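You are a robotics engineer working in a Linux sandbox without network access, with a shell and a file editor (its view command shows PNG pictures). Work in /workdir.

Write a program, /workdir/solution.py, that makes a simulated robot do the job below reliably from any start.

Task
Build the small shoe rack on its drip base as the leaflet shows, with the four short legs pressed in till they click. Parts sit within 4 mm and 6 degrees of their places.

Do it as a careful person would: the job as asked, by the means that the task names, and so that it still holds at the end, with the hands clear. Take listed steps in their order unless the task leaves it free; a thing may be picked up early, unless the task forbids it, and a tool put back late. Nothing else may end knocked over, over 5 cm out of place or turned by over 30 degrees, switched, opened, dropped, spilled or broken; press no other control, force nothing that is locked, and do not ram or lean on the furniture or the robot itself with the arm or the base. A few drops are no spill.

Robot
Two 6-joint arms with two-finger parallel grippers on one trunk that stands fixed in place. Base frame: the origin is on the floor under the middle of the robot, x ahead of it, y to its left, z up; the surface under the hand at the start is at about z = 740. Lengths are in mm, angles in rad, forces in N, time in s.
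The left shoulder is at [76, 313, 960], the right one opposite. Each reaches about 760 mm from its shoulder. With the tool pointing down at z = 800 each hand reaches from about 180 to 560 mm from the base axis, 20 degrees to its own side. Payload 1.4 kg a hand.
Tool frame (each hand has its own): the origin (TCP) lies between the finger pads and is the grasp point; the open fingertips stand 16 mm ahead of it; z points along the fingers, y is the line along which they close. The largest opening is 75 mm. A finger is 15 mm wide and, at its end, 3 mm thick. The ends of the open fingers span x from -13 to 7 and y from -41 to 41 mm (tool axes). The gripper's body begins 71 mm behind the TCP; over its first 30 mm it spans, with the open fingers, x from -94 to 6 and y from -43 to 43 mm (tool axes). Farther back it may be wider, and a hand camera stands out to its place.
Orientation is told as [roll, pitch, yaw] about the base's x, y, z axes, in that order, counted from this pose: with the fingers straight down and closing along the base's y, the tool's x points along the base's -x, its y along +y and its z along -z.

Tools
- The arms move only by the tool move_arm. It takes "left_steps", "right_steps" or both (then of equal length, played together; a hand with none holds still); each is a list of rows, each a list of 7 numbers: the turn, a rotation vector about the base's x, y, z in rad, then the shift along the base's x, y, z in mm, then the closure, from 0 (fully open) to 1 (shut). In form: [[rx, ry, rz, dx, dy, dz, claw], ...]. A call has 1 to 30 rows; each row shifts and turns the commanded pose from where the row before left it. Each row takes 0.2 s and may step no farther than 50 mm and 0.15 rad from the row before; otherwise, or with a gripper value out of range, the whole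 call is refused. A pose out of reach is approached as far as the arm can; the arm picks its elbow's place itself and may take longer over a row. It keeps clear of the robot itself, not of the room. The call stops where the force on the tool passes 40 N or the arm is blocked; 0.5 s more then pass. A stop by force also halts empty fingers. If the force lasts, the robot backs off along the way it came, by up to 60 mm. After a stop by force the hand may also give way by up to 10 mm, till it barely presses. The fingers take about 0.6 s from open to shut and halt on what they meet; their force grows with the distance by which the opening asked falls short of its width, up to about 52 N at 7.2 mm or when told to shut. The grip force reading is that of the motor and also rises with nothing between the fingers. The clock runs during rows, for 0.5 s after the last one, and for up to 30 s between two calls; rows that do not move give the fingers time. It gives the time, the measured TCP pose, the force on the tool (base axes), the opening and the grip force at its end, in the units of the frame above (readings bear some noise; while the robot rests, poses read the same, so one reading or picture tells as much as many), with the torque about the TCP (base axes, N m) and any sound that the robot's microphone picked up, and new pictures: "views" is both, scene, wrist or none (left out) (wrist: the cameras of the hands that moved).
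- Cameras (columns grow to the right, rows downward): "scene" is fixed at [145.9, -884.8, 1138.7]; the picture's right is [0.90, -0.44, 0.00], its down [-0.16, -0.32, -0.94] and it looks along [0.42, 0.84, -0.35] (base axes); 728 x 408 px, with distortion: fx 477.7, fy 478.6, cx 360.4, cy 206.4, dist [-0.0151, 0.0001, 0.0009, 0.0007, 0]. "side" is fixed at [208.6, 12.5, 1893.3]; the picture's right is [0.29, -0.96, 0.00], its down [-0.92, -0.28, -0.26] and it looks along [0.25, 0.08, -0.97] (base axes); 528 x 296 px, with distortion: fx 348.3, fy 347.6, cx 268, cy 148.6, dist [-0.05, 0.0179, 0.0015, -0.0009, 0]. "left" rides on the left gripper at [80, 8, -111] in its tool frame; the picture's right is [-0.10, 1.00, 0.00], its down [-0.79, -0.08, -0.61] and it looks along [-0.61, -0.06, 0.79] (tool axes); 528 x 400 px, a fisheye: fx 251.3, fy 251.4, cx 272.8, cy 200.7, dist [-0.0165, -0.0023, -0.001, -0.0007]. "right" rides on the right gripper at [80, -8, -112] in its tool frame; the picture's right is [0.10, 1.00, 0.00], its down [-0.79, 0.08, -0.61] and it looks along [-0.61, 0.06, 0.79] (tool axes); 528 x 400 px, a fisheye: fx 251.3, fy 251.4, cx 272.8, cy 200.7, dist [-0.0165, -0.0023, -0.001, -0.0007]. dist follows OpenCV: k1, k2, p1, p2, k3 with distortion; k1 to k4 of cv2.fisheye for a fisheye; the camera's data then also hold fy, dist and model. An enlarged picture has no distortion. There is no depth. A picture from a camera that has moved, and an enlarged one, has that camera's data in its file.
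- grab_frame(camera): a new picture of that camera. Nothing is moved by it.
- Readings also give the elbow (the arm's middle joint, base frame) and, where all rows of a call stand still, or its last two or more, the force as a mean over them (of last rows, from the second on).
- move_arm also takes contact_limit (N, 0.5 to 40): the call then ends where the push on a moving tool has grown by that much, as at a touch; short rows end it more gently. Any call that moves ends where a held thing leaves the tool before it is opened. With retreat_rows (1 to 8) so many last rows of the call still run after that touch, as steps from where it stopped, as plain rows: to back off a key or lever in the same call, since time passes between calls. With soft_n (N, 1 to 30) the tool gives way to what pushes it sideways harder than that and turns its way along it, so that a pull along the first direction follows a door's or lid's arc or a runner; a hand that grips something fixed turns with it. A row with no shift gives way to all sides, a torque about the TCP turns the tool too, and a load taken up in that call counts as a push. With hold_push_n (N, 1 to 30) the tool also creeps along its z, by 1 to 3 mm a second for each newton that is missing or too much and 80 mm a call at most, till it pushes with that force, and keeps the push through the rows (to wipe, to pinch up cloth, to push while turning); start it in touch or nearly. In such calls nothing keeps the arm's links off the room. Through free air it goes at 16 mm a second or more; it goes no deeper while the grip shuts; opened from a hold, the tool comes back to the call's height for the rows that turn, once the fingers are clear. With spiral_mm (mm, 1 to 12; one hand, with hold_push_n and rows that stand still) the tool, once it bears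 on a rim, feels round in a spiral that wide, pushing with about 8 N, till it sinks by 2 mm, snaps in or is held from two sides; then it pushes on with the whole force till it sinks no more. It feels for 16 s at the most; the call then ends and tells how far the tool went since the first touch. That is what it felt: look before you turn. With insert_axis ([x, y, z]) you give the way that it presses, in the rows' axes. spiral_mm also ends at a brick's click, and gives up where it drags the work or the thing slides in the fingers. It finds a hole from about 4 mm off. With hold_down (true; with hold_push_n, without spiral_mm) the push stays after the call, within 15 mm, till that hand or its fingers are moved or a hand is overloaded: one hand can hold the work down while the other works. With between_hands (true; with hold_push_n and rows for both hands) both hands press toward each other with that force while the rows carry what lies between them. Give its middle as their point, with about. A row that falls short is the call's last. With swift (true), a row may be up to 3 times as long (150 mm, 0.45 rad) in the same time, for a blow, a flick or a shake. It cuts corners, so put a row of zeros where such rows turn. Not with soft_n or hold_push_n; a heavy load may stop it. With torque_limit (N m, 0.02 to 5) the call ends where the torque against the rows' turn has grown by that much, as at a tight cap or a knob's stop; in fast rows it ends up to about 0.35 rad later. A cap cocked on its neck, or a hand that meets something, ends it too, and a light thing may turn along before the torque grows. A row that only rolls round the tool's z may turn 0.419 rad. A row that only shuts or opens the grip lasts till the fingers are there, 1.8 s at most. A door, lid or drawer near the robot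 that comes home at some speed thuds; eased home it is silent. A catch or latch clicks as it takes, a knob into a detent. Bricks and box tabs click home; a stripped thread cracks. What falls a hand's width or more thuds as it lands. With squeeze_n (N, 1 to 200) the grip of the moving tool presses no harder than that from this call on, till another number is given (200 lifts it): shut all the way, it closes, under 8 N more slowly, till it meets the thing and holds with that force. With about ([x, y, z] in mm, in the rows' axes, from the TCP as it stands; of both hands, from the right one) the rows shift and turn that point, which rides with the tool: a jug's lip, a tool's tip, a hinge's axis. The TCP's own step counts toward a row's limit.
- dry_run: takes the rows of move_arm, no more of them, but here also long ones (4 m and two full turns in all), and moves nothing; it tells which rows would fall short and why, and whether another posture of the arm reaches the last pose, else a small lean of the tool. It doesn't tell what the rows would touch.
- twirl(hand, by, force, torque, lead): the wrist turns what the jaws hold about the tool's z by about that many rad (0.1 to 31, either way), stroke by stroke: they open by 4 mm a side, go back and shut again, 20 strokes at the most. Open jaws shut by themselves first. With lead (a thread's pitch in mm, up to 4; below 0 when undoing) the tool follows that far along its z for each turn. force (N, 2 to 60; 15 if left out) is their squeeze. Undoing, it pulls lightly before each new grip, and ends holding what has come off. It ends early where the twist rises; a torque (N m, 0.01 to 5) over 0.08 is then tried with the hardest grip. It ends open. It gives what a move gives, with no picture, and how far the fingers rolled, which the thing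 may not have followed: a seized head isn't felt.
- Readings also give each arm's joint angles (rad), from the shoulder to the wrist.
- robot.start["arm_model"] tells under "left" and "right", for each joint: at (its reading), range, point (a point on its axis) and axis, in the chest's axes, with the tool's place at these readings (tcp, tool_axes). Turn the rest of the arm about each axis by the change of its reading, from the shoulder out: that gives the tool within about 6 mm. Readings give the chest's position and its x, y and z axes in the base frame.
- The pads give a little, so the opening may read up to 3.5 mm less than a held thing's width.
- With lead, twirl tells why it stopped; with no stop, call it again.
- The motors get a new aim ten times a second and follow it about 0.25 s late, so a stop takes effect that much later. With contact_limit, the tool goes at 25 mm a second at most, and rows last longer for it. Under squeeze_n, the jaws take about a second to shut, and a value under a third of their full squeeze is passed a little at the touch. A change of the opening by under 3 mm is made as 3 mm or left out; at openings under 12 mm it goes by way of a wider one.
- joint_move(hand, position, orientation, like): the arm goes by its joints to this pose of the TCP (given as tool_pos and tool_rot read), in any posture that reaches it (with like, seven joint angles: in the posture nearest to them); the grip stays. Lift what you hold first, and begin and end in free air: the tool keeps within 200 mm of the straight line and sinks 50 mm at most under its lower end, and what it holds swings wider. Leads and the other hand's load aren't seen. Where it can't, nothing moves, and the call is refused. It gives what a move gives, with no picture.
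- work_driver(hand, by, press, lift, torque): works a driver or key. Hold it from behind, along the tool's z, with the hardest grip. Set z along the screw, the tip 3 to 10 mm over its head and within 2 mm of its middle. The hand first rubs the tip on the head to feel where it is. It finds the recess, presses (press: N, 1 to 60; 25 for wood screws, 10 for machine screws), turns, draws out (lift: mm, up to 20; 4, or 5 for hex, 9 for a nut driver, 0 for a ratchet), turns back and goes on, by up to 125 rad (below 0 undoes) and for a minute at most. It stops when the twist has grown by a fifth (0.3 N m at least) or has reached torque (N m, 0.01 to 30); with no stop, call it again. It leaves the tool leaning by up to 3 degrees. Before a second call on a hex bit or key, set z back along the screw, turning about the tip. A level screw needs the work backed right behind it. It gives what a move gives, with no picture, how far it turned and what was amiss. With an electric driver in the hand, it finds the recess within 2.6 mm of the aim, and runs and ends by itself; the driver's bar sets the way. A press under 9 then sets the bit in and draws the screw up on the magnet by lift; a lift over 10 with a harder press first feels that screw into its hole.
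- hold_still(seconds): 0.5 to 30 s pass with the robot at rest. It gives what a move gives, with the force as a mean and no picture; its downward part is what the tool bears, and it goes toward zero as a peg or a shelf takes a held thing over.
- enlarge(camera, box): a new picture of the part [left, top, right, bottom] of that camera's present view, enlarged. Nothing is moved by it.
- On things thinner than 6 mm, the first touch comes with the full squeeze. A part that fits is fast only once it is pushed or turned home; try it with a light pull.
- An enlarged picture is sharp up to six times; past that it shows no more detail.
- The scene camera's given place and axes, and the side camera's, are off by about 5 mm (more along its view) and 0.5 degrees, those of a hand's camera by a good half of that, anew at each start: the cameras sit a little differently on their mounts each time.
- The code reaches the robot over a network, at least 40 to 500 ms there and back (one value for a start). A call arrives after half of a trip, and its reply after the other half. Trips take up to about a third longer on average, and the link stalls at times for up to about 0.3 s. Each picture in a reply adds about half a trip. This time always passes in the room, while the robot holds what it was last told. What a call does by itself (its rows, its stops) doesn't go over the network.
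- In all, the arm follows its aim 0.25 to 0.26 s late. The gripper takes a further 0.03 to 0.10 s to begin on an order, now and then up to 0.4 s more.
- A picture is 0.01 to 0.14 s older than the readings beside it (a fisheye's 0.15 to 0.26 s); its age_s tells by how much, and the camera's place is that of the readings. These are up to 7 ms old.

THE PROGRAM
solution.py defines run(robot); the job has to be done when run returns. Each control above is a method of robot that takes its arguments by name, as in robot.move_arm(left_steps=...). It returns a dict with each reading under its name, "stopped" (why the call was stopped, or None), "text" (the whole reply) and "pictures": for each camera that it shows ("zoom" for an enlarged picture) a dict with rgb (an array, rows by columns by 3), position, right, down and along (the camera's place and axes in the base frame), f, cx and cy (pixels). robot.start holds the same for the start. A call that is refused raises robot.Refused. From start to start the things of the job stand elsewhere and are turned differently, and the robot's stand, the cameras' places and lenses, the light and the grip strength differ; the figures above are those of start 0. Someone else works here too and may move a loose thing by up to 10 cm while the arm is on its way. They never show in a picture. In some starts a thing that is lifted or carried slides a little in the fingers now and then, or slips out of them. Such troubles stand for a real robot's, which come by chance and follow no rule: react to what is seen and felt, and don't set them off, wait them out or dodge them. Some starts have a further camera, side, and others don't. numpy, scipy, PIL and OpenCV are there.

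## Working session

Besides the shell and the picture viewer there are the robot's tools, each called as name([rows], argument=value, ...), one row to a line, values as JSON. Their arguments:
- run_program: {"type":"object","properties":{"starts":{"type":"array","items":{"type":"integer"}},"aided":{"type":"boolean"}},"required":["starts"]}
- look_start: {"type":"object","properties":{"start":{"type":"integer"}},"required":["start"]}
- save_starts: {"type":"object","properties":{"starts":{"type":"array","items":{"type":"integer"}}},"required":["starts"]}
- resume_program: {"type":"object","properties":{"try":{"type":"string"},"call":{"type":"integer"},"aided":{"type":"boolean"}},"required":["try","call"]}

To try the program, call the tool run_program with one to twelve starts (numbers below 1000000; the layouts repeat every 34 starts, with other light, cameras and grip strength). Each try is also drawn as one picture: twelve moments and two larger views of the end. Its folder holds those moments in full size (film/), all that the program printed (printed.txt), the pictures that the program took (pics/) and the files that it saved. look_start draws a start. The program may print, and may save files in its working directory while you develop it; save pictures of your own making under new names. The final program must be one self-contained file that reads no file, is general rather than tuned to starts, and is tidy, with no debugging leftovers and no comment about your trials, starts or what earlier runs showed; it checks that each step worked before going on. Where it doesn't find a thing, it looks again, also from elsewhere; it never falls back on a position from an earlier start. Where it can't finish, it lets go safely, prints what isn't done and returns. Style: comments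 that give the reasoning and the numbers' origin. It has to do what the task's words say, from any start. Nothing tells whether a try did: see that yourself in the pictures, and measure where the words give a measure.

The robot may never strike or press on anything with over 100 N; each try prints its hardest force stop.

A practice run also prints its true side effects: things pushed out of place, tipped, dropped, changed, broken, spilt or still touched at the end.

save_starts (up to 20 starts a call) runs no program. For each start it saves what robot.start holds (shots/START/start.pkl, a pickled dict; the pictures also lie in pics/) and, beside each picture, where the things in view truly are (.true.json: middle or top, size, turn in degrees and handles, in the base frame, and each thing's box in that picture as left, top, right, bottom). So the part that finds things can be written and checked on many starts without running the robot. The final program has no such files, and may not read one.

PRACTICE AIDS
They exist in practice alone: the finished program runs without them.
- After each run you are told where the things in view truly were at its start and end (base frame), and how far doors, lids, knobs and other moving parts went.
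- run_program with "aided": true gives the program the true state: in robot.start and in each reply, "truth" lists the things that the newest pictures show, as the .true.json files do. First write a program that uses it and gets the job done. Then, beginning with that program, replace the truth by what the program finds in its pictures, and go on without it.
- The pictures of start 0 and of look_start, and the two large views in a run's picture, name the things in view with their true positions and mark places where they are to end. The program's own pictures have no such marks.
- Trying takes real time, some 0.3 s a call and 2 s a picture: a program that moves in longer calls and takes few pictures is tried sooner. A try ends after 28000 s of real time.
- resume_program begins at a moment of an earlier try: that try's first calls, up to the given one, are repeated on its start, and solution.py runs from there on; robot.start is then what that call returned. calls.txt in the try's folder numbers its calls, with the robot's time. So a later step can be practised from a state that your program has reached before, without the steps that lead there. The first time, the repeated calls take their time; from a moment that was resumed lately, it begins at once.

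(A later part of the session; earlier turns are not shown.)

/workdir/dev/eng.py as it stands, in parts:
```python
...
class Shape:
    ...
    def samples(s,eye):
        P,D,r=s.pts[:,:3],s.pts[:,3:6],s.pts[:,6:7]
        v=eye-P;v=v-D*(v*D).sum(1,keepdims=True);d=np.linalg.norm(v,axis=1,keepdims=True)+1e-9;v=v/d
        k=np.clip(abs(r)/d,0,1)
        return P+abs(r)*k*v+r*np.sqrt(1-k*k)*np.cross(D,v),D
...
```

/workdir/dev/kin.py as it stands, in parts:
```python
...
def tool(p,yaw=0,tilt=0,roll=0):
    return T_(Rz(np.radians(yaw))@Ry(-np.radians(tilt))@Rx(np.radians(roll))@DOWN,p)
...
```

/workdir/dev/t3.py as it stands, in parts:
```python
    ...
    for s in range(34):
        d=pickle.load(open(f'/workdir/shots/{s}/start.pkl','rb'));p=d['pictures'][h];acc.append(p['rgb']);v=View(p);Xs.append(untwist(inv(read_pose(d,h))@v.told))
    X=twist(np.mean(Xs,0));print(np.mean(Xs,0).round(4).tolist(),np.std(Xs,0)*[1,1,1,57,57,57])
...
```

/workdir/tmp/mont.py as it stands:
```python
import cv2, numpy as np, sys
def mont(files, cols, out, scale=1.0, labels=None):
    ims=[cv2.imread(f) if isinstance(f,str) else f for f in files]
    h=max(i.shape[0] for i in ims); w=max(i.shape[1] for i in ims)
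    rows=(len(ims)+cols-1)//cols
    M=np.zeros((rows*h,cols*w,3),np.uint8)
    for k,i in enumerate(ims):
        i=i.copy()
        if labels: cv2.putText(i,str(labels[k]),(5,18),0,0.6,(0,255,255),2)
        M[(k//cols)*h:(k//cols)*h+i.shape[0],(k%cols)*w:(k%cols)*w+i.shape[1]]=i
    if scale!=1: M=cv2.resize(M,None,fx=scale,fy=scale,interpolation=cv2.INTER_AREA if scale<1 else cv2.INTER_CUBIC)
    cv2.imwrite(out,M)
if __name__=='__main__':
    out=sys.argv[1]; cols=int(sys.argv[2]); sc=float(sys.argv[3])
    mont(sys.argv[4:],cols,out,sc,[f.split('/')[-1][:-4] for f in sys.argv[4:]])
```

View /workdir/tmp/a.png

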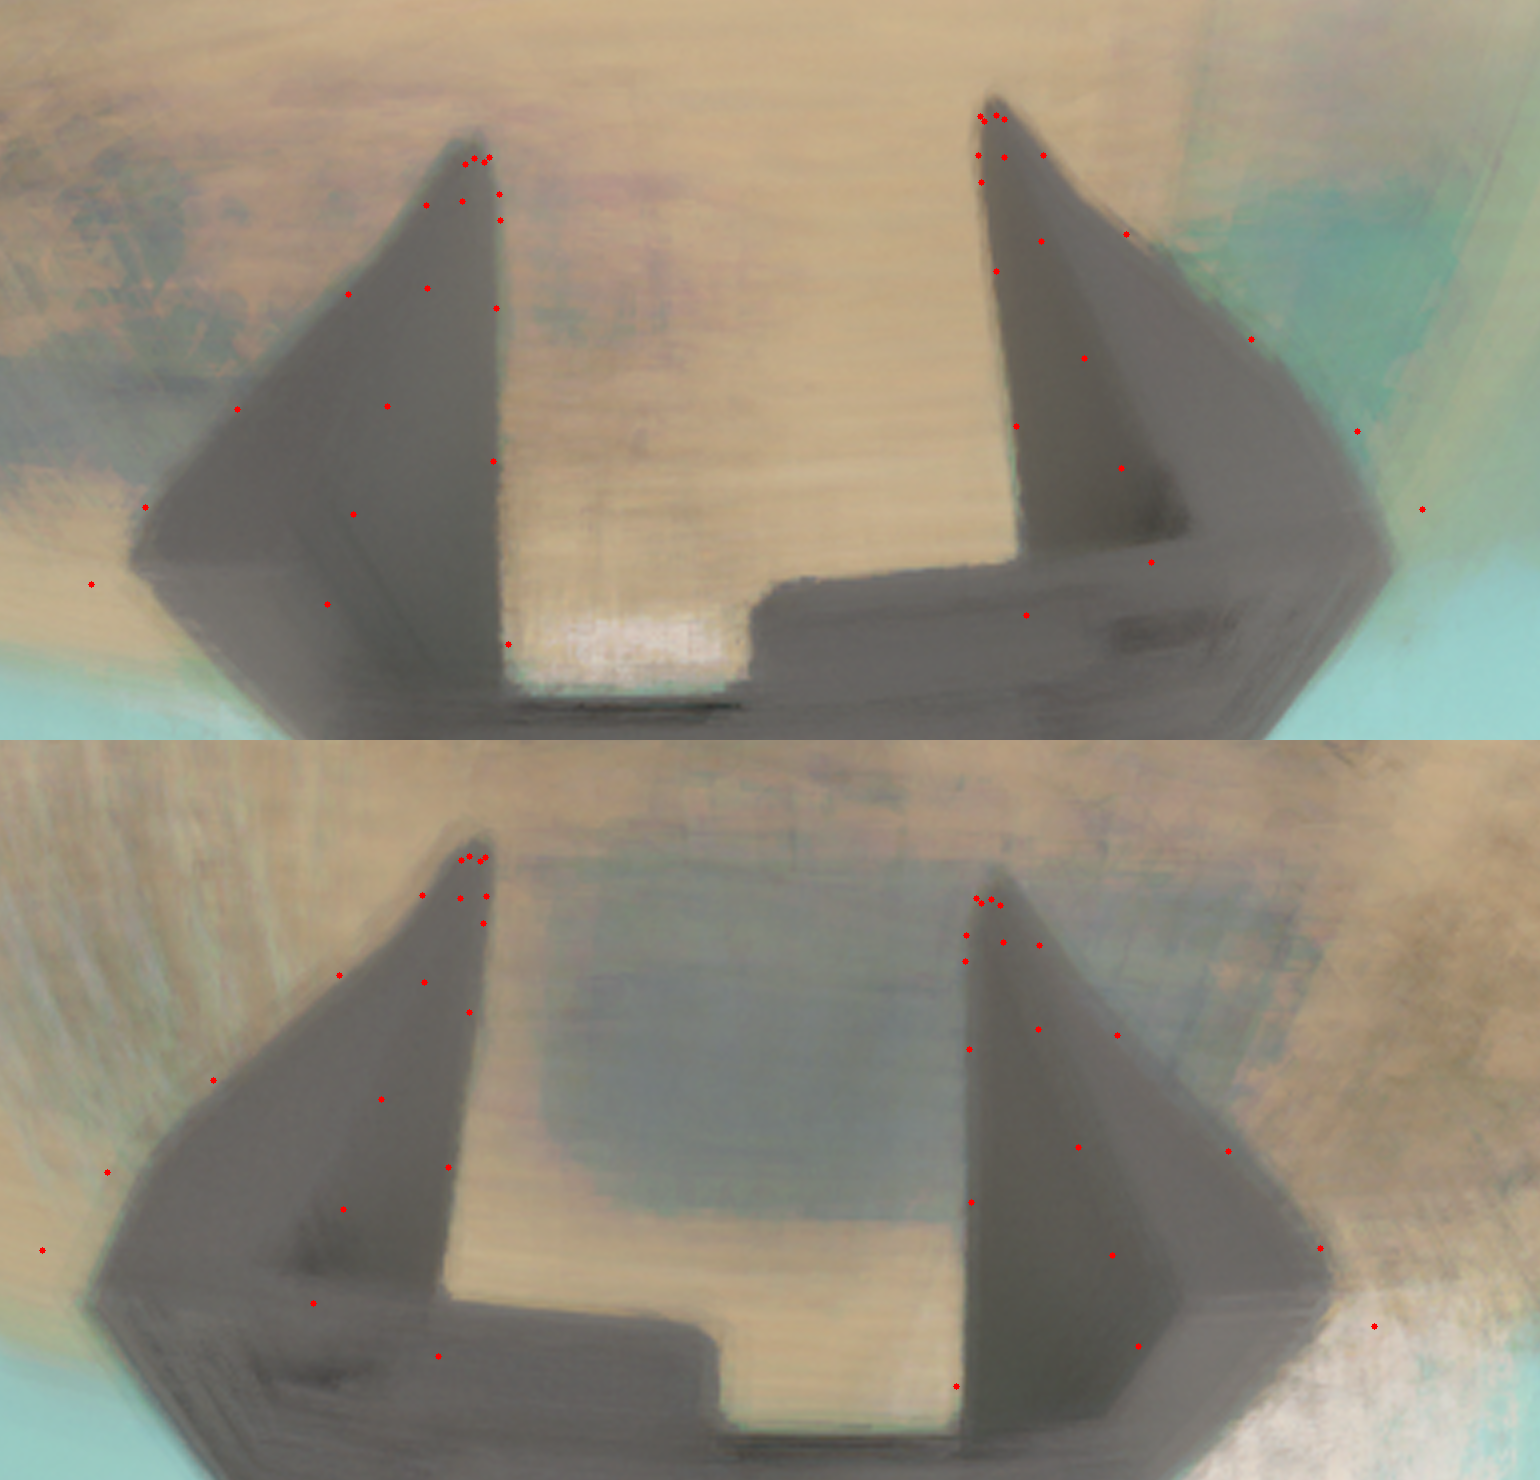

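```bash
cd /workdir; mkdir -p src; cat > src/a_geom.py <<'E'
import itertools
import cv2
import numpy as np
from scipy.optimize import least_squares
from scipy.spatial.transform import Rotation

# ------------------------------------------------------------------------------------------------
# Poses: 4 x 4 matrices, in mm and rad. A twist is a small change: [shift, turn] in a thing's axes.
# ------------------------------------------------------------------------------------------------
DEG = np.pi / 180
EX, EY, EZ = np.eye(3)
DOWN = np.diag([-1.0, 1.0, -1.0])  # the tool's axes with the fingers straight down
TABLE = 740.0                      # height of the table top, from the robot's description


def rot_x(a):
    return np.array([[1, 0, 0], [0, np.cos(a), -np.sin(a)], [0, np.sin(a), np.cos(a)]])


def rot_y(a):
    return np.array([[np.cos(a), 0, np.sin(a)], [0, 1, 0], [-np.sin(a), 0, np.cos(a)]])


def rot_z(a):
    return np.array([[np.cos(a), -np.sin(a), 0], [np.sin(a), np.cos(a), 0], [0, 0, 1]])


def turn(vector):
    return cv2.Rodrigues(np.array(vector, float))[0]


def turn_vector(R):
    return Rotation.from_matrix(R).as_rotvec()


def pose(R=None, p=None):
    T = np.eye(4)
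    if R is not None:
        T[:3, :3] = R
    if p is not None:
        T[:3, 3] = p
    return T


def shift(x, y, z):
    return pose(p=[x, y, z])


def on_table(x, y, yaw):
    return pose(rot_z(yaw), [x, y, TABLE])


def inv(T):
    return pose(T[:3, :3].T, -T[:3, :3].T @ T[:3, 3])


def apply(T, points):
    return np.asarray(points, float) @ T[:3, :3].T + T[:3, 3]


def twist(v):
    return pose(turn(v[3:]), v[:3])


def untwist(T):
    return np.r_[T[:3, 3], turn_vector(T[:3, :3])]


def norm(v):
    return np.linalg.norm(v, axis=-1)


def unit(v):
    v = np.asarray(v, float)
    return v / (norm(v)[..., None] + 1e-12)


def yaw_of(T):
    return np.arctan2(T[1, 0], T[0, 0])


def wrap(a, period=2 * np.pi):
    return (a + period / 2) % period - period / 2


def spread(x, y, z, rx, ry, rz):
    """Standard deviations of a twist, given in mm and degrees. A zero holds that part fixed."""
    return np.array([x, y, z, rx * DEG, ry * DEG, rz * DEG])


def aim(yaw, tilt, roll=0.0):
    """Tool axes: the fingers lean by tilt toward the heading yaw, and by roll across it."""
    return rot_z(yaw) @ rot_y(-tilt) @ rot_x(roll) @ DOWN


# ------------------------------------------------------------------------------------------------
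# The arm. Link lengths and ranges are those of robot.start["arm_model"]. Joint order here: yaw,
# shoulder, elbow, wrist pitch, wrist yaw, roll, with the same signs on both arms.
# ------------------------------------------------------------------------------------------------
SIDE = {"left": 1, "right": -1}
UPPER_ARM, FOREARM, FOREARM_RISE = 264.0, np.hypot(245, 60), np.arctan2(60, 245)
JOINT_LOW = np.array([-2.58, -1.536, FOREARM_RISE + 0.25, -1.536, -1.536, -2.059])  # elbow kept bent
JOINT_HIGH = np.array([2.58, 2.059, 3.054, 1.536, 1.536, 2.059])


def arm_foot(side):
    return np.array([60.0, 300.0 * SIDE[side], 960.0])


def arm_frames(q, side):
    """Frames of the six joints and, last, of the tool."""
    links = (pose(rot_z(q[0]), arm_foot(side)), pose(rot_y(q[1]), [20, 0, 0]),
             pose(rot_y(q[2] - np.pi / 2), [0, 0, UPPER_ARM]), pose(rot_y(q[3] - np.pi / 2), [245, 0, 60]),
             pose(rot_x(q[4]), [0, 0, -74]), pose(rot_z(q[5])), pose(DOWN, [-44, 0, -166.3]))
    return list(itertools.accumulate(links, np.matmul))


def forward(q, side):
    return arm_frames(q, side)[-1]


def inverse(T, side):
    """Joint angles for one tool pose or a stack of them. Out of reach, the elbow comes out straight."""
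    x, z = T[..., :3, 0], T[..., :3, 2]
    wrist = T[..., :3, 3] - 166.3 * z - 44 * x - arm_foot(side)
    yaw = np.arctan2(wrist[..., 1], wrist[..., 0])
    c, s = np.cos(yaw), np.sin(yaw)
    z_out, z_across = c * z[..., 0] + s * z[..., 1], c * z[..., 1] - s * z[..., 0]
    x_out, x_across = c * x[..., 0] + s * x[..., 1], c * x[..., 1] - s * x[..., 0]
    wrist_yaw = np.arcsin(np.clip(z_across, -1, 1))
    pitch = np.arctan2(-z_out, -z[..., 2])
    cp, sp = np.cos(pitch), np.sin(pitch)
    roll = np.arctan2(-np.cos(wrist_yaw) * x_across - np.sin(wrist_yaw) * (sp * x_out + cp * x[..., 2]),
                      sp * x[..., 2] - cp * x_out)
    out, up = np.hypot(wrist[..., 0], wrist[..., 1]) - 20 + 74 * sp, wrist[..., 2] + 74 * cp
    bend = np.arccos(np.clip((out**2 + up**2 - UPPER_ARM**2 - FOREARM**2) / (2 * UPPER_ARM * FOREARM), -1, 1))
    shoulder = np.arctan2(out, up) - np.arctan2(FOREARM * np.sin(bend), UPPER_ARM + FOREARM * np.cos(bend))
    elbow = bend + FOREARM_RISE
    return np.stack([yaw, shoulder, elbow, pitch + np.pi - shoulder - elbow, wrist_yaw, roll], -1)


def joint_room(T, side):
    """How far (rad) the tightest joint is from its end; below zero the pose is out of reach."""
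    q = inverse(T, side)
    return np.minimum(q - JOINT_LOW, JOINT_HIGH - q).min(-1)


def read_pose(reply, side):
    roll, pitch, yaw = reply[side + "_tool_rot"]
    return pose(rot_z(yaw) @ rot_y(pitch) @ rot_x(roll) @ DOWN, reply[side + "_tool_pos"])

E
cat > src/b_shapes.py <<'E'

# ------------------------------------------------------------------------------------------------
# Shapes. Overall sizes are the parts' stated ones; the details were measured in enlarged pictures.
# ------------------------------------------------------------------------------------------------
SOCKET_X, SOCKET_Y = 155.0, 70.0   # sockets of the base, from its middle; bars and handles span 2 x 70
BOSS_TOP = 28.0
LEG, POST, PEG_R = 60.0, 130.0, 6.0
BAR_HEIGHT, POCKET_FLOOR, POCKET_PITCH = 44.0, 24.0, 40.0
ROD, ROD_R, ROD_PITCH = 317.0, 5.0, 38.0
HOOP_TOP, HOOP_R, HOOP_BEND, HOOP_PEG = 67.0, 7.3, 20.0, 24.0
HOLDER_TOP, HOLDER_FLOOR = 22.0, 6.0
HOLDER_ROWS = {"leg": -90.0, "post": 90.0, "handle": (-35.0, 30.0)}


class Shape:
    """A thing as sample points on its edges (to fit pictures) and as solids (to hide and to hit).

    A sample holds: place, direction of the edge, radius (0 for a sharp edge; else the place lies on
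    the axis of a tube and the sign picks one of its two outlines), length in mm, weight.
    """

    def __init__(self):
        self.edges, self.tubes, self.boxes = np.zeros((0, 9)), np.zeros((0, 7)), np.zeros((0, 2, 3))

    def _add(self, places, directions, radius, length, weight):
        n = len(places)
        rows = np.c_[places, np.broadcast_to(directions, (n, 3)), np.tile([radius, length, weight], (n, 1))]
        self.edges = np.r_[self.edges, rows]

    def line(self, a, b, n, weight=1.0, radius=0.0):
        a, b = np.array(a, float), np.array(b, float)
        self._add(a + np.outer((np.arange(n) + 0.5) / n, b - a), unit(b - a), radius, norm(b - a) / n, weight)

    def ring(self, middle, radius, n, weight=1.0, axes=(EX, EY)):
        t = np.arange(n) * 2 * np.pi / n
        self._add(np.array(middle) + radius * np.c_[np.cos(t), np.sin(t)] @ axes,
                  np.c_[-np.sin(t), np.cos(t)] @ axes, 0, 2 * np.pi * radius / n, weight)

    def tube(self, a, b, radius, n, weight=1.0, short=0.0):
        """The solid ends `short` before b, so that it doesn't hide the mouth of a socket there."""
        for sign in (1, -1):
            self.line(a, b, n, weight, sign * radius)
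        self.tubes = np.r_[self.tubes, [np.r_[a, b - short * unit(np.subtract(b, a)), radius]]]

    def box(self, a, b):
        self.boxes = np.r_[self.boxes, [[np.minimum(a, b), np.maximum(a, b)]]]

    def finish(self):
        ends = self.tubes[:, :6].reshape(-1, 2, 3)
        pad = self.tubes[:, None, 6:] * np.sqrt(1 - unit(ends[:, 1:] - ends[:, :1]) ** 2)
        corners = np.r_[ends - pad, ends + pad, self.boxes].reshape(-1, 3)
        self.low, self.high = corners.min(0), corners.max(0)
        return self

    def outline(self, eye):
        """The samples' places as seen from eye: a tube's outline depends on the line of sight."""
        place, along, radius = self.edges[:, :3], self.edges[:, 3:6], self.edges[:, 6:7]
        out = eye - place
        out -= along * (out * along).sum(1, keepdims=True)
        sine = np.minimum(abs(radius) / (norm(out)[:, None] + 1e-9), 1)
        out = unit(out)
        return place + abs(radius) * sine * out + radius * np.sqrt(1 - sine**2) * np.cross(along, out)

    def hides(self, eye, points, skin=0.3):
        """Which points lie behind the solids, shrunk by skin so that they don't hide their own edges."""
        hidden = np.zeros(len(points), bool)
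        reach, rays = norm(points - eye) - 0.8, unit(points - eye) + 1e-9
        a, b = (self.low - eye) / rays, (self.high - eye) / rays
        near = np.maximum(np.minimum(a, b).max(1), 0) < np.minimum(np.maximum(a, b).min(1), reach)
        reach, rays = reach[near, None], rays[near]
        a, b = (self.boxes[:, 0] + skin - eye) / rays[:, None], (self.boxes[:, 1] - skin - eye) / rays[:, None]
        hit = (np.maximum(np.minimum(a, b).max(2), 0) < np.minimum(np.maximum(a, b).min(2), reach)).any(1)
        axis, start = self.tubes[:, 3:6] - self.tubes[:, :3], eye - self.tubes[:, :3]
        length, axis = norm(axis), unit(axis)
        height, slope = (start * axis).sum(1), rays @ axis.T
        A, B = 1 - slope**2 + 1e-9, rays @ start.T - height * slope
        root = B * B - A * ((start**2).sum(1) - height**2 - (self.tubes[:, 6] - skin) ** 2)
        root = np.sqrt(np.maximum(root, 0))
        a, b = (skin - height) / slope, (length - skin - height) / slope
        enter, leave = np.maximum((-B - root) / A, np.minimum(a, b)), np.minimum((root - B) / A, np.maximum(a, b))
        hidden[near] = hit | (np.maximum(enter, 0) < np.minimum(leave, reach)).any(1)
        return hidden

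    def distance(self, points):
        """Distance of each point from the solids; below zero inside."""
        q = np.maximum(self.boxes[:, 0] - points[:, None], points[:, None] - self.boxes[:, 1])
        to_boxes = norm(np.maximum(q, 0)) + np.minimum(q.max(2), 0)
        axis, start = self.tubes[:, 3:6] - self.tubes[:, :3], points[:, None] - self.tubes[:, :3]
        length, height = norm(axis), (start * unit(axis)).sum(2)
        out = np.sqrt(np.maximum((start**2).sum(2) - height**2, 0)) - self.tubes[:, 6]
        over = np.maximum(-height, height - length)
        to_tubes = np.hypot(np.maximum(out, 0), np.maximum(over, 0)) + np.minimum(np.maximum(out, over), 0)
        return np.c_[to_boxes, to_tubes].min(1)


def base_shape(rim=14.0, wall=5.0, floor=8.0, inset=0.4, boss=12.0, hole=6.3, cone=7.9, sink=1.2):
    """Origin under the middle, x along the long side."""
    s, X, Y = Shape(), 180 - inset, 95 - inset
    s.box([-X, -Y, 0], [X, Y, floor])
    for k in (-1, 1):
        s.box([-X, k * Y, 0], [X, k * (Y - wall), rim - 1])
        s.box([k * X, -Y, 0], [k * (X - wall), Y, rim - 1])
        for d, z, weight in ((0, inset, 1), (0, rim, 1), (wall, rim, 0.3)):
            s.line([d - X, k * (Y - d), z], [X - d, k * (Y - d), z], 44, weight)
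            s.line([k * (X - d), d - Y, z], [k * (X - d), Y - d, z], 26, weight)
        for y in (-SOCKET_Y, SOCKET_Y):
            x = k * SOCKET_X
            s.tube([x, y, floor], [x, y, BOSS_TOP], boss, 5, 0.6, short=3)
            s.ring([x, y, BOSS_TOP], boss, 20, 0.8)
            s.ring([x, y, BOSS_TOP], cone, 14, 0.3)
            s.ring([x, y, BOSS_TOP - sink], hole, 14)
    return s.finish()


def bar_shape(tube=11.0, half=11.0, end=62.0, under=12.3, teeth=36.5, wall_top=35.0, wall=-5.7, gap=5.4,
              hole=6.6, sink=2.8, cone=9.3):
    """Origin under the middle, y along the bar; the three pockets open toward +x."""
    s, floor = Shape(), POCKET_FLOOR
    for y in (-SOCKET_Y, SOCKET_Y):
        s.tube([0, y, 0], [0, y, BAR_HEIGHT], tube, 12, short=4)
        s.ring([0, y, 0], tube, 20)
        s.ring([0, y, BAR_HEIGHT], tube, 20)
        s.ring([0, y, BAR_HEIGHT], cone, 14, 0.2)
        s.ring([0, y, BAR_HEIGHT - sink], hole, 14, 0.8)
    s.box([-half, -end, under], [half, end, floor])
    s.box([-half, -end, floor], [wall, end, wall_top])
    for x, z in ((half, under), (-half, under), (-half, wall_top)):
        s.line([x, -end, z], [x, end, z], 26)
    sides = [-end]
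    for y in (-POCKET_PITCH, 0, POCKET_PITCH):
        sides += [y - gap, y + gap]
        for x, z in ((half, floor), (wall, wall_top)):
            s.line([x, y - gap, z], [x, y + gap, z], 3, 0.6)
        for k in (-gap, gap):
            s.line([half, y + k, floor], [half, y + k, teeth - 2], 3, 0.5)
            s.line([half, y + k, teeth - 2], [wall, y + k, teeth - 2], 4, 0.5)
    sides.append(end)
    for a, b in zip(sides[::2], sides[1::2]):  # the teeth between the pockets, with 2 mm chamfers
        s.box([wall, a, floor], [half, b, teeth - 2])
        s.box([wall, a + 2, floor], [half, b - 2, teeth])
        s.line([half, a + 2, teeth], [half, b - 2, teeth], 5)
    return s.finish()


def peg_shape(length):
    """A leg or a post: origin at the lower end, z along it. Its ends have 1 mm chamfers."""
    s = Shape()
    s.tube([0, 0, 0.5], [0, 0, length - 0.5], PEG_R, int(length / 3))
    for z in (0.5, length - 0.5):
        s.ring([0, 0, z], PEG_R - 0.1, 16)
    return s.finish()


def rod_shape():
    """Origin in the middle, y along it."""
    s = Shape()
    s.tube([0, -ROD / 2, 0], [0, ROD / 2, 0], ROD_R, 50)
    for k in (-1, 1):
        s.ring([0, k * (ROD / 2 - 0.4), 0], ROD_R - 0.1, 12, axes=(EX, EZ))
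    return s.finish()


def handle_shape():
    """Origin midway between the lower ends of its two pegs, y along the grip."""
    s, t = Shape(), np.linspace(0, np.pi / 2, 7)
    for k in (-1, 1):
        y = k * SOCKET_Y
        s.tube([0, y, 0.5], [0, y, HOOP_PEG], PEG_R, 8)
        s.ring([0, y, 0.5], PEG_R - 0.1, 14)
        s.ring([0, y, HOOP_PEG], HOOP_R, 10, 0.3)
        s.tube([0, y, HOOP_PEG], [0, y, HOOP_TOP - HOOP_BEND], HOOP_R, 7)
        bend = np.c_[0 * t, y - k * HOOP_BEND * (1 - np.cos(t)), HOOP_TOP - HOOP_BEND * (1 - np.sin(t))]
        for a, b in zip(bend, bend[1:]):
            s.tube(a, b, HOOP_R, 1)
    s.tube([0, HOOP_BEND - SOCKET_Y, HOOP_TOP], [0, SOCKET_Y - HOOP_BEND, HOOP_TOP], HOOP_R, 24)
    return s.finish()


def holder_shape(X=115.0, Y=95.0):
    """The wooden block with legs, handles and posts. Origin under the middle, +x toward the posts."""
    s = Shape()
    s.box([-X, -Y, 0], [X, Y, HOLDER_TOP])
    for k in (-1, 1):
        for z, weight in ((0, 0.4), (HOLDER_TOP, 0.8)):
            s.line([-X, k * Y, z], [X, k * Y, z], 30, weight)
            s.line([k * X, -Y, z], [k * X, Y, z], 26, weight)
    return s.finish()


# One finger as cross-sections in the tool's axes: z, least x, most x, thickness from the pad outward.
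FINGER = np.array([[16.5, -4.5, 5.0, 2.5], [0, -15, 5.5, 5.8], [-11, -21, 6, 8], [-20, -27, 6, 12.3],
                   [-40, -46, 6, 20], [-55, -68, 6, 25.5], [-63, -88, 6, 28]])
# The camera in the tool's axes, as the start's pictures report it.
MOUNT = {"left": pose(turn([-0.4965, -0.5477, 1.6016]), [80.0, 7.8, -111.8]),
         "right": pose(turn([-0.5336, -0.4839, 1.4154]), [80.0, -7.8, -111.8])}


def finger_sections(z):
    return [np.interp(-z, -FINGER[:, 0], FINGER[:, k]) for k in (1, 2, 3)]


class HandShape(Shape):
    """The gripper at a given opening, in the tool's axes. Its edges are the fingers' outlines."""

    def __init__(self, opening, table=FINGER):
        super().__init__()
        self.half = opening / 2
        for k in (-1, 1):
            z, back, front, thick = table[:6].T
            outer, inner = np.c_[front, k * (self.half + thick), z], np.c_[back, k * self.half + 0 * z, z]
            for chain in (outer, inner):
                for a, b in zip(chain, chain[1:]):
                    self.line(a, b, int(norm(b - a) / 2))
            self.line(outer[0], outer[0] * [1, 0, 1] + [0, k * self.half, 0], 4, 3)

    def hides(self, eye, points, skin=1.5):
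        """Rays are tried against the cross-sections, grown by skin, and against the body behind them."""
        z = np.r_[np.arange(17.5, -62, -3.5), -64, -72, -82, -94, -104]
        back, front, thick = finger_sections(z)
        share = (z - eye[2]) / (points[:, 2:] - eye[2] + 1e-9)
        x, y = eye[0] + share * (points[:, :1] - eye[0]), abs(eye[1] + share * (points[:, 1:2] - eye[1]))
        finger = (x > back - skin) & (y > self.half - skin) & (y < self.half + thick + skin)
        body = (z < -63) & (x > -96) & (y < max(self.half + 30, 48))
        return ((finger | body) & (x < front + skin) & (share > 0) & (share < 1)).any(1)

E
cat > src/c_vision.py <<'E'

# ------------------------------------------------------------------------------------------------
# Seeing: the shapes' edges are fitted to the pictures' edges.
# ------------------------------------------------------------------------------------------------
class Body:
    """A thing with a pose in its parent's axes (in the robot's, with no parent).

    Fits move `rel`, held toward `home` by the standard deviations in `sigma`.
    """

    def __init__(self, kind, shape=None, parent=None, rel=None, sigma=None):
        self.kind, self.shape = kind, shape
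        self.put(parent, np.eye(4) if rel is None else rel, np.zeros(6) if sigma is None else sigma)

    def put(self, parent, rel, sigma):
        self.parent, self.rel, self.home, self.sigma = parent, rel.copy(), rel.copy(), sigma

    @property
    def pose(self):
        return self.rel if self.parent is None else self.parent.pose @ self.rel

    def chain(self):
        return [self] + ([] if self.parent is None else self.parent.chain())


class View:
    """One picture, and the body that stands for its camera."""
    NOISE = 1.2   # grey levels per pixel: weaker slopes are grain
    CLEAR = 4.0   # a slope of this size counts as half a sure edge

    def __init__(self, picture, eye):
        self.lens, self.eye = picture, eye
        self.image = cv2.GaussianBlur(picture["rgb"].astype(np.float32), (0, 0), 0.7)
        self.model = picture.get("model")
        self.focal = np.array([picture["f"], picture.get("fy", picture["f"])])
        self.middle = np.array([picture["cx"], picture["cy"]])
        self.size = np.array(self.image.shape[1::-1])
        self.maps = {}

    def pixels(self, c):
        """Pixel places of points given in the camera's axes."""
        if self.model == "fisheye":
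            off = np.hypot(c[..., 0], c[..., 1]) + 1e-9
            angle = np.arctan2(off, c[..., 2])
            flat = c[..., :2] * (angle * np.polyval(np.r_[self.lens["dist"][::-1], 1], angle**2) / off)[..., None]
        else:
            flat = c[..., :2] / np.maximum(c[..., 2:], 1e-3)
        return flat * self.focal + self.middle

    def rays(self, pixels):
        flat = (pixels - self.middle) / self.focal
        if self.model != "fisheye":
            return unit(np.c_[flat, np.ones(len(flat))])
        angle = bent = norm(flat) + 1e-9
        for _ in range(5):
            angle = bent / np.polyval(np.r_[self.lens["dist"][::-1], 1], angle**2)
        return np.c_[flat * (np.sin(angle) / bent)[:, None], np.cos(angle)]

    def shows(self, c, pixels, border=3):
        inside = ((pixels > border) & (pixels < self.size - 1 - border)).all(-1) & (c[..., 2] > 10)
        if self.model == "fisheye":  # outside about 1.03 focal lengths the picture is black
            inside &= norm((pixels - self.middle) / self.focal) < 1.02
        return inside

    def edges_across(self, pixels, normals, reach):
        """Offsets (px) and sureness of the three clearest edges along each normal."""
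        steps = np.arange(-reach - 2, reach + 3)[None, :, None]
        line = pixels[:, None] + steps * normals[:, None]
        along = (normals[:, ::-1] * [-1, 1])[:, None]
        colour = np.mean([cv2.remap(self.image, (line + k * along).astype(np.float32), None, cv2.INTER_LINEAR,
                                    borderMode=cv2.BORDER_REPLICATE) for k in (-2, -1, 0, 1, 2)], 0)
        slope = norm(colour[:, 2:] - colour[:, :-2]) / 2
        a, b, c = slope[:, :-2], slope[:, 1:-1], slope[:, 2:]
        peak = np.where((b >= a) & (b > c), np.maximum(b - self.NOISE, 0), 0)
        offset = np.arange(-reach, reach + 1) + 0.5 * (a - c) / np.minimum(a - 2 * b + c, -1e-6)
        best = np.argsort(-peak, 1)[:, :3]
        peak = np.take_along_axis(peak, best, 1)
        return np.take_along_axis(offset, best, 1) * (peak > 0), peak / (peak + self.CLEAR)

    def edge_score(self, pixels, normals, blur):
        """How much of an edge across these normals lies within about `blur` px of these places."""
        if blur not in self.maps:
            gx, gy = (cv2.Sobel(self.image, -1, *d, scale=1 / 8) for d in ((1, 0), (0, 1)))
            xx, xy, yy = (gx * gx).sum(2), (gx * gy).sum(2), (gy * gy).sum(2)
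            way, slope = 0.5 * np.arctan2(2 * xy, xx - yy), np.maximum(np.sqrt(xx + yy) - self.NOISE, 0)
            sure = slope / (slope + 2 * self.CLEAR)
            disc = cv2.getStructuringElement(cv2.MORPH_ELLIPSE, (2 * (blur // 2) + 1,) * 2)
            self.maps[blur] = np.array([cv2.GaussianBlur(cv2.dilate(
                sure * np.maximum(np.cos(2 * (way - k * np.pi / 8)), 0) ** 4, disc), (0, 0), blur / 2)
                for k in range(8)], np.float32)
        way = np.round(np.arctan2(normals[..., 1], normals[..., 0]) * 8 / np.pi).astype(int) % 8
        at = np.clip(pixels + 0.5, 0, self.size - 1).astype(int)
        return self.maps[blur][way, at[..., 1], at[..., 0]]


class Samples:
    """The edge samples of some bodies that a view should show, with all hidden ones left out."""

    def __init__(self, view, bodies, others):
        self.view, self.bodies = view, bodies
        eye, parts = view.eye.pose, []
        for body in bodies:
            T = body.pose
            place = body.shape.outline(apply(inv(T), eye[:3, 3]))
            parts.append(np.c_[apply(T, place), body.shape.edges[:, 3:6] @ T[:3, :3].T, place,
                               body.shape.edges[:, 7:], np.full(len(place), len(parts))])
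        rows = np.concatenate(parts)
        c = apply(inv(eye), rows[:, :3])
        rows = rows[view.shows(c, view.pixels(c))]
        for body in others:
            back = inv(body.pose)
            hidden = body.shape.hides(apply(back, eye[:3, 3]), apply(back, rows[:, :3]))
            if body.kind == "hand" and body in bodies:
                hidden &= rows[:, 11] != bodies.index(body)
            rows = rows[~hidden]
        c = apply(inv(eye), rows[:, :3])
        self.local, self.owner, self.pixels = rows[:, 6:9], rows[:, 11].astype(int), view.pixels(c)
        along = (view.pixels(c + 0.05 * rows[:, 3:6] @ eye[:3, :3]) - self.pixels) / 0.05
        self.normals = unit(along)[:, ::-1] * [-1, 1]
        # Samples closer together than 5 px see the same piece of edge and share its weight.
        self.weight = rows[:, 10] * np.minimum(norm(along) * rows[:, 9] / 5, 1)

    def motion(self, free):
        """Pixel places now, and their change with the twists of the free bodies (n x 2 x 6 each)."""
        world = np.zeros((len(self.local), 3))
        for k, body in enumerate(self.bodies):
            world[self.owner == k] = apply(body.pose, self.local[self.owner == k])
        eye = self.view.eye.pose
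        c = apply(inv(eye), world)
        pixels = self.view.pixels(c)
        by_shift = np.stack([self.view.pixels(c + 0.01 * row) - pixels for row in eye[:3, :3]], 2) / 0.01
        blocks = []
        for body in free:
            T = body.pose
            rides = np.array([body in b.chain() for b in self.bodies], float)[self.owner]
            sign = (rides - (body in self.view.eye.chain()))[:, None, None]
            by_turn = np.cross((world - T[:3, 3])[:, None], by_shift)
            blocks.append(sign * np.concatenate([by_shift @ T[:3, :3], by_turn @ T[:3, :3]], 2) * body.sigma)
        return pixels, np.concatenate(blocks, 2)


def strain(free):
    """How far the bodies lie from their homes, in standard deviations."""
    return np.concatenate([untwist(inv(b.home) @ b.rel) / np.where(b.sigma > 0, b.sigma, np.inf) for b in free])


def nudge(free, step):
    for body, part in zip(free, step.reshape(-1, 6)):
        body.rel = body.rel @ twist(part * body.sigma)


def refine(sets, free, reach, widths):
    """Gauss-Newton steps that draw each sample to the edges near it, with a shrinking catch width (px).

    Returns the information matrix of the free twists, in units of their standard deviations.
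    """
    found = []
    for s in sets:
        pixels = s.motion(free)[0]
        found.append((pixels, *s.view.edges_across(pixels, s.normals, reach)))
    for width in widths:
        H, g = np.eye(6 * len(free)), -strain(free)
        for s, (start, offset, sure) in zip(sets, found):
            pixels, J = s.motion(free)
            J = (J * s.normals[:, :, None]).sum(1)
            miss = offset - ((pixels - start) * s.normals).sum(1)[:, None]
            pull = sure * np.exp(-0.5 * (miss / width) ** 2)
            total = pull.sum(1) + 0.05
            weight = s.weight * pull.max(1) / max(width, 1.0) ** 2
            H += J.T @ (J * weight[:, None])
            g += J.T @ (weight * (pull * miss).sum(1) / total)
        nudge(free, np.linalg.solve(H, g))
    return H


def agreement(sets, within=1.0):
    """For each body: the weight of its samples that lie on an edge, and the weight of all of them."""
    result = {}
    for s in sets:
        offset, sure = s.view.edges_across(s.motion(s.bodies[:1])[0], s.normals, 2)
        hit = (np.minimum(3 * sure, 1) * np.exp(-0.5 * (offset / within) ** 2)).max(1) * s.weight
        for k, body in enumerate(s.bodies):
            result[body] = result.get(body, 0) + np.array([hit[s.owner == k].sum(), s.weight[s.owner == k].sum()])
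    return result


def search(samples, free, tries=3, blur=3, limit=3.0):
    """Starting points for a fit: the best places on a grid over the three ways in which the free
    bodies, within `limit` standard deviations, move the samples the most."""
    pixels, J = samples.motion(free)
    keep = np.argsort(-samples.weight * np.random.default_rng(0).random(len(pixels)))[:350]
    pixels, J, normals, weight = pixels[keep], J[keep], samples.normals[keep], samples.weight[keep]
    across = (J * normals[:, :, None]).sum(1) * np.sqrt(weight / weight.sum())[:, None]
    size, ways = np.linalg.svd(across, full_matrices=False)[1:]
    counts = np.minimum(np.ceil(limit * size[:3] / (0.6 * blur)), [20, 16, 6]).astype(int)
    grid = np.array(list(itertools.product(*(np.linspace(-limit, limit, 2 * n + 1) * (n > 0) for n in counts))))
    grid = grid[norm(grid) <= limit * 1.1]
    moves = (J @ ways[:3].T).astype(np.float32)
    score = np.concatenate([
        samples.view.edge_score(pixels + np.einsum("nij,gj->gni", moves, part), normals, blur) @ weight
        for part in np.array_split(grid, 1 + len(grid) // 1000)])
    score *= np.exp(-0.015 * (grid**2).sum(1))
    starts = []
    for _ in range(min(tries, len(grid))):
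        best = grid[score.argmax()]
        starts.append(best @ ways[:3])
        score[norm((grid - best) * size[:3]) < 1.5 * blur] = -1
    return starts


def locate(views, bodies, others, free, tries=3, blur=3):
    """Moves the free bodies so that the edges of `bodies` fit the views; `others` may hide them."""
    def sets():
        return [s for s in (Samples(view, bodies, others) for view in views) if len(s.weight) > 5]

    first = sets()
    if not first:
        return {}, np.eye(6 * len(free))
    if tries:
        begin, results = [b.rel for b in free], []
        for start in search(max(first, key=lambda s: s.weight.sum()), free, tries, blur):
            nudge(free, start)
            refine(first, free, 2 * blur + 1, (blur, 0.8 * blur, 0.6 * blur, 0.4 * blur, 1.0))
            merit = sum(hit for hit, _ in agreement(first).values()) - 0.5 * (strain(free) ** 2).sum()
            results.append((merit, [b.rel for b in free]))
            for body, rel in zip(free, begin):
                body.rel = rel
        for body, rel in zip(free, max(results, key=lambda r: r[0])[1]):
            body.rel = rel
    refine(sets(), free, 6, (2.5, 2.0, 1.5, 1.2))
    last = sets()
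    information = refine(last, free, 3, (1.2, 1.0, 0.8, 0.8))
    return agreement(last), information

E
cat > dev/dbg.py <<'E'
import sys,glob,pickle,time,os
sys.path[:0]=['/workdir/tmp']
for _f in sorted(glob.glob('/workdir/src/[a-z]_*.py')): exec(compile(open(_f).read(),_f,'exec'))
from mont import mont
np.set_printoptions(precision=2,suppress=True,linewidth=170)
D6=np.array([1,1,1,1/DEG,1/DEG,1/DEG])
def overlay(view,bodies,others,scale=2,gamma=0.7):
    im=cv2.resize((255*(view.lens['rgb']/255.)**gamma).astype(np.uint8)[:,:,::-1],None,fx=scale,fy=scale,interpolation=cv2.INTER_CUBIC)
    s=Samples(view,bodies,others)
    for u,k in zip(s.pixels,s.owner): cv2.circle(im,tuple(((u*scale+(scale-1)/2)*16).astype(int)),14,[(0,0,255),(0,255,0),(255,0,255),(0,255,255),(255,255,0),(255,0,0)][k%6],-1,cv2.LINE_AA,4)
    return im
E
cat > dev/t4.py <<'E'
from dbg import *
# finger outline and mount errors over all starts
tab=FINGER.copy();data=[]
for s in range(34):
    d=pickle.load(open(f'/workdir/shots/{s}/start.pkl','rb'))
    for h in SIDE:
        hand=Body('hand',HandShape(74.9,tab));eye=Body('eye',None,hand,MOUNT[h],spread(2,2,3,.3,.3,.3));data.append((hand,eye,View(d['pictures'][h],eye)))
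idx=[(0,2),(0,3),(0,1)]+[(i,j) for i in range(1,6) for j in (1,3)]
for it in range(5):
    rows=[];ag=[]
    for hand,eye,v in data:
        hand.shape=HandShape(74.9,tab)
        a,H=locate([v],[hand],[],[eye],tries=2 if it==0 else 0);ag.append(a[hand][0]/a[hand][1])
        s=Samples(v,[hand],[]);off,sure=v.edges_across(s.pixels,s.normals,4);k=np.argmax(sure*np.exp(-(off/2)**2),1);r=np.arange(len(k));off,sure=off[r,k],sure[r,k]
        Jc=(s.motion([eye])[1]*s.normals[:,:,None]).sum(1);Js=[]
        for i,j in idx:
            t=tab.copy();t[i,j]+=1e-3;e=HandShape(74.9,t).edges
            if len(e)!=len(s.pixels): e=hand.shape.edges
            Js.append(((v.pixels(apply(inv(eye.pose),e[:,:3]))-s.pixels)*s.normals).sum(1)/1e-3)
        w=s.weight*sure/(1+(off/1.)**2)/.25;Js=np.array(Js).T
        A=Jc.T@(Jc*w[:,None])+np.eye(6);Bm=Jc.T@(Js*w[:,None]);gc=Jc.T@(w*off)-strain([eye])
        rows.append((Js.T@(Js*w[:,None])-Bm.T@np.linalg.solve(A,Bm),Js.T@(w*off)-Bm.T@np.linalg.solve(A,gc)))
    st=np.linalg.solve(sum(r[0] for r in rows)+np.eye(len(idx))*3,sum(r[1] for r in rows))
    for (i,j),x in zip(idx,st): tab[i,j]+=x
    E=np.array([untwist(inv(e.home)@e.rel)*D6 for _,e,_ in data]);print(np.mean(ag),np.min(ag),E.mean(0),E.std(0))
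print(tab.round(2).tolist())
mont([overlay(v,[hand],[],4)[560:1300,360:1900] for hand,e,v in data[:2]],1,'/workdir/tmp/a.png',0.8)
E
cd dev; time python3 t4.py
```

```text
0.6899472796688695 0.638836864404696 [-0.01 -0.07 -0.86 -0.07  0.03  0.06] [1.56 1.52 3.35 0.1  0.11 0.2 ]
0.8104713933273395 0.7466422631386491 [-0.03  0.39  1.17 -0.01  0.04  0.05] [1.57 1.47 3.54 0.1  0.11 0.15]
0.8221607142935935 0.748308768860875 [-0.04  0.46  2.6   0.03  0.04  0.05] [1.55 1.45 3.56 0.1  0.1  0.13]
0.8239955295274918 0.7491098353145151 [-0.04  0.45  3.35  0.04  0.05  0.05] [1.54 1.44 3.56 0.1  0.1  0.12]
0.8240903614344951 0.7431020987367069 [-0.04  0.41  3.77  0.04  0.05  0.05] [1.53 1.44 3.57 0.1  0.1  0.12]
[[16.5, -8.17, 4.33, 2.48], [0.0, -22.08, 5.5, 4.5], [-11.0, -28.68, 6.0, 5.92], [-20.0, -34.31, 6.0, 9.42], [-40.0, -47.92, 6.0, 17.89], [-55.0, -68.66, 6.0, 23.54], [-63.0, -88.0, 6.0, 28.0]]
real	0m8.392s
user	0m7.726s
sys	0m0.754s
```

View /workdir/tmp/a.png

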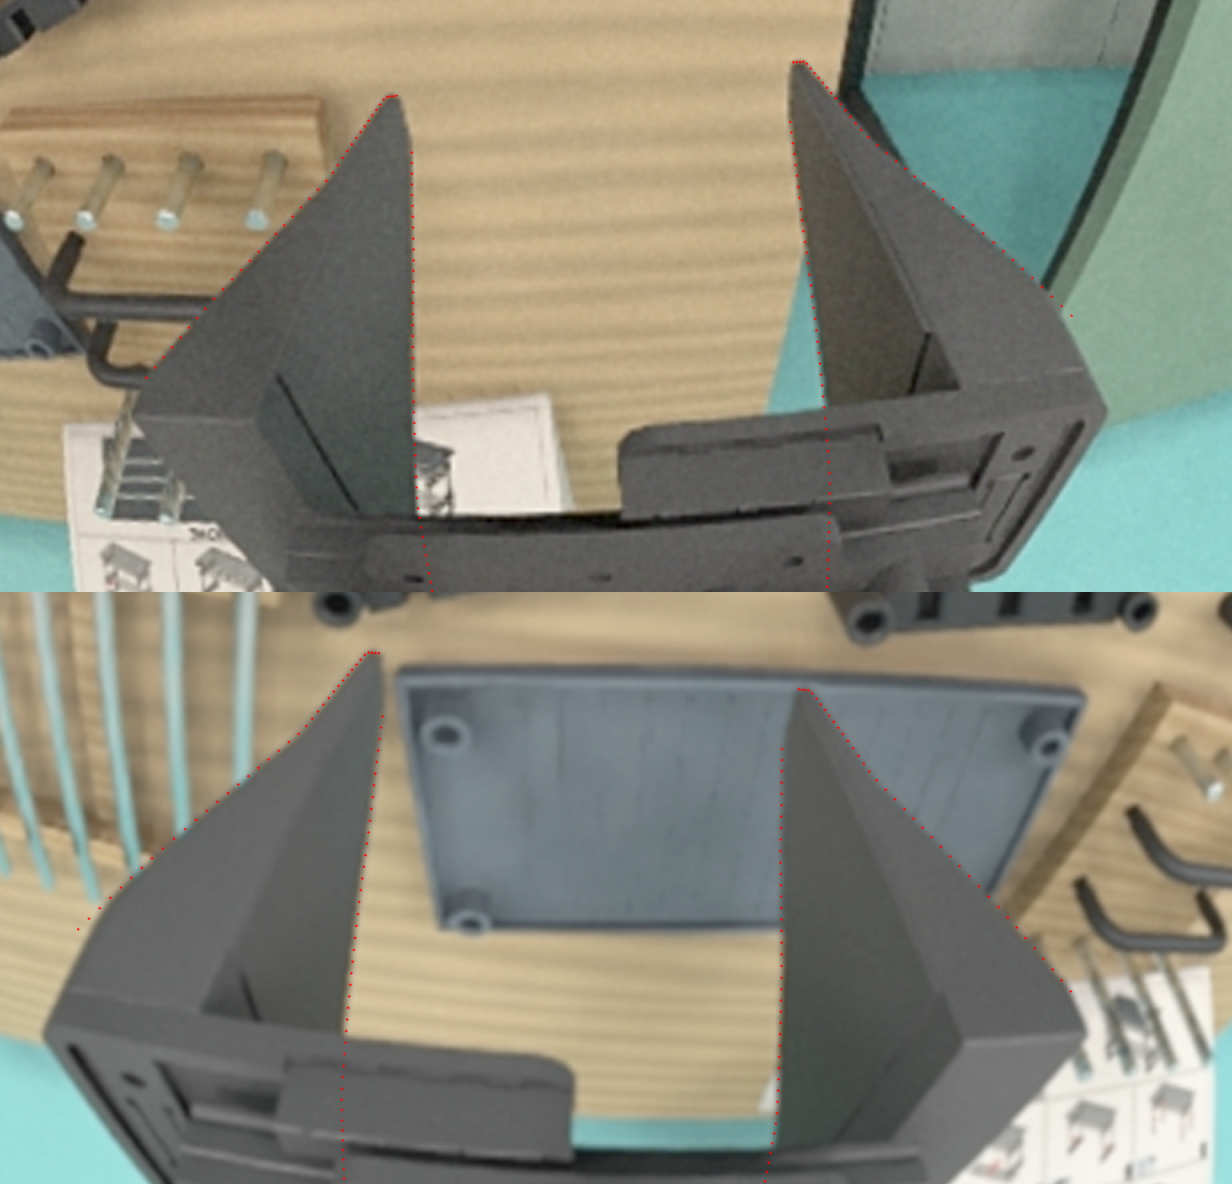

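```bash
cd /workdir/dev; python3 - <<'E'
s=open('../src/b_shapes.py').read()
s=s.replace("table[:6].T","table[:5].T")
open('../src/b_shapes.py','w').write(s)
s=open('t4.py').read()
s=s.replace("idx=[(0,2),(0,3),(0,1)]+[(i,j) for i in range(1,6) for j in (1,3)]","idx=[(0,2),(0,3),(0,1)]+[(i,j) for i in range(1,5) for j in (1,3)]")
s=s.replace("for it in range(5):","for it in range(8):")
s=s.replace("""        s=Samples(v,[hand],[]);off""","""    mean=np.mean([untwist(inv(e.home)@e.rel) for _,e,_ in data],0)
    for hand,eye,v in data:
        eye.rel=eye.rel@twist(-mean)
        s=Samples(v,[hand],[]);off""")
s=s.replace("rows.append((Js.T@(Js*w[:,None])-Bm.T@np.linalg.solve(A,Bm),Js.T@(w*off)-Bm.T@np.linalg.solve(A,gc)))","rows.append((Js.T@(Js*w[:,None]),Js.T@(w*off)))")
s=s.replace("np.min(ag),E.mean(0)","np.min(ag),mean*D6")
open('t4.py','w').write(s)
E
python3 t4.py | tail -3
cat > t5.py <<'E'
from dbg import *
import json
def scene_from_truth(s):
    T={}
    for f in glob.glob(f'/workdir/shots/{s%34}/pics/*.true.json'):
        for t in json.load(open(f))['things']: T[(t['name'],tuple(t['centre']))]=t
    T=list(T.values());B=[];sg=spread(.5,.5,0,0,0,.4)
    get=lambda n:[t for t in T if t['name']==n]
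    t=get('drip base')[0];B.append(Body('base',BASE,None,on_table(*t['centre'][:2],t['yaw']*DEG),sg))
    for t in get('side bar'): B.append(Body('bar',BAR,None,on_table(*t['centre'][:2],t['yaw']*DEG),sg))
    P=np.array([t['centre'][:2] for t in get('long post')]);h=np.array(get('hoop handle')[0]['centre'][:2]);d=unit(P.mean(0)-h)
    H=Body('holder',HOLDER,None,on_table(*(P.mean(0)-90*d),np.arctan2(d[1],d[0])),sg);B.append(H)
    for y in np.linspace(-70,70,4):
        B.append(Body('leg',LEGS,H,shift(-90,y,6)));B.append(Body('post',POSTS,H,shift(90,y,6)))
    for x in (-35,30): B.append(Body('handle',HOOP,H,shift(x,0,6)))
    for t in get('shelf rod'): B.append(Body('rod',RODS,None,on_table(*t['centre'][:2],t['yaw']*DEG+np.pi/2)@shift(0,0,23),sg))
    return B
BASE,BAR,HOLDER,LEGS,POSTS,HOOP,RODS=base_shape(),bar_shape(),holder_shape(),peg_shape(60),peg_shape(130),handle_shape(),rod_shape()
if __name__=='__main__':
  out={}
  for s in (8,18,25):
    start,log=pickle.load(open(f'/workdir/runs/007_start{s}/log.pkl','rb'));B=scene_from_truth(s);mounts={};res=[];ims=[]
    for h in SIDE:
        hand=Body('hand',HandShape(74.9));eye=Body('eye',None,hand,MOUNT[h],spread(1.6,1.6,3.5,.3,.3,.3));locate([View(start['pictures'][h],eye)],[hand],[],[eye]);mounts[h]=eye.rel
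    for h,r,cmd in log:
        P=read_pose(r,h);hand=Body('hand',HandShape(0),None,P,spread(6,6,6,3,3,3));eye=Body('eye',None,hand,mounts[h]);v=View(r['pictures'][h],eye)
        t0=time.time()
        locate([v],B,B+[hand],[hand],tries=4,blur=6)
        a,H=locate([v],B,B+[hand],[hand],tries=1,blur=3);tot=sum(a.values())
        e=untwist(inv(P)@hand.rel)*D6
        res.append((h,inverse(P,h),hand.rel,tot[0]/tot[1],inverse(cmd,h),H,v,hand))
        if s==8: print(h[0],e,(tot[0]/tot[1]).round(2),round(time.time()-t0,1),inverse(P,h))
        if s==8 and len(res)%8==1: ims.append(overlay(v,B,B+[hand],1.5))
    print(s,np.array([r[3] for r in res]))
    out[s]=[r[:6] for r in res]
    if s==8: mont(ims,2,'/workdir/tmp/a.png')
  pickle.dump(out,open('/workdir/tmp/cal.pkl','wb'))
E
```

```text
0.9110379971046321 0.8532681205049129 [-0.01 -0.03  0.09 -0.    0.03  0.04] [1.51 1.48 3.55 0.09 0.09 0.12]
0.9110081024510831 0.8526484022618498 [-0.01 -0.03  0.08 -0.    0.03  0.04] [1.51 1.48 3.55 0.09 0.09 0.12]
[[16.5, -1.78, 5.23, 3.46], [0.0, -17.49, 5.5, 6.21], [-11.0, -24.15, 6.0, 7.69], [-20.0, -29.7, 6.0, 11.34], [-40.0, -43.35, 6.0, 19.7], [-55.0, -68.0, 6.0, 25.5], [-63.0, -88.0, 6.0, 28.0]]
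```

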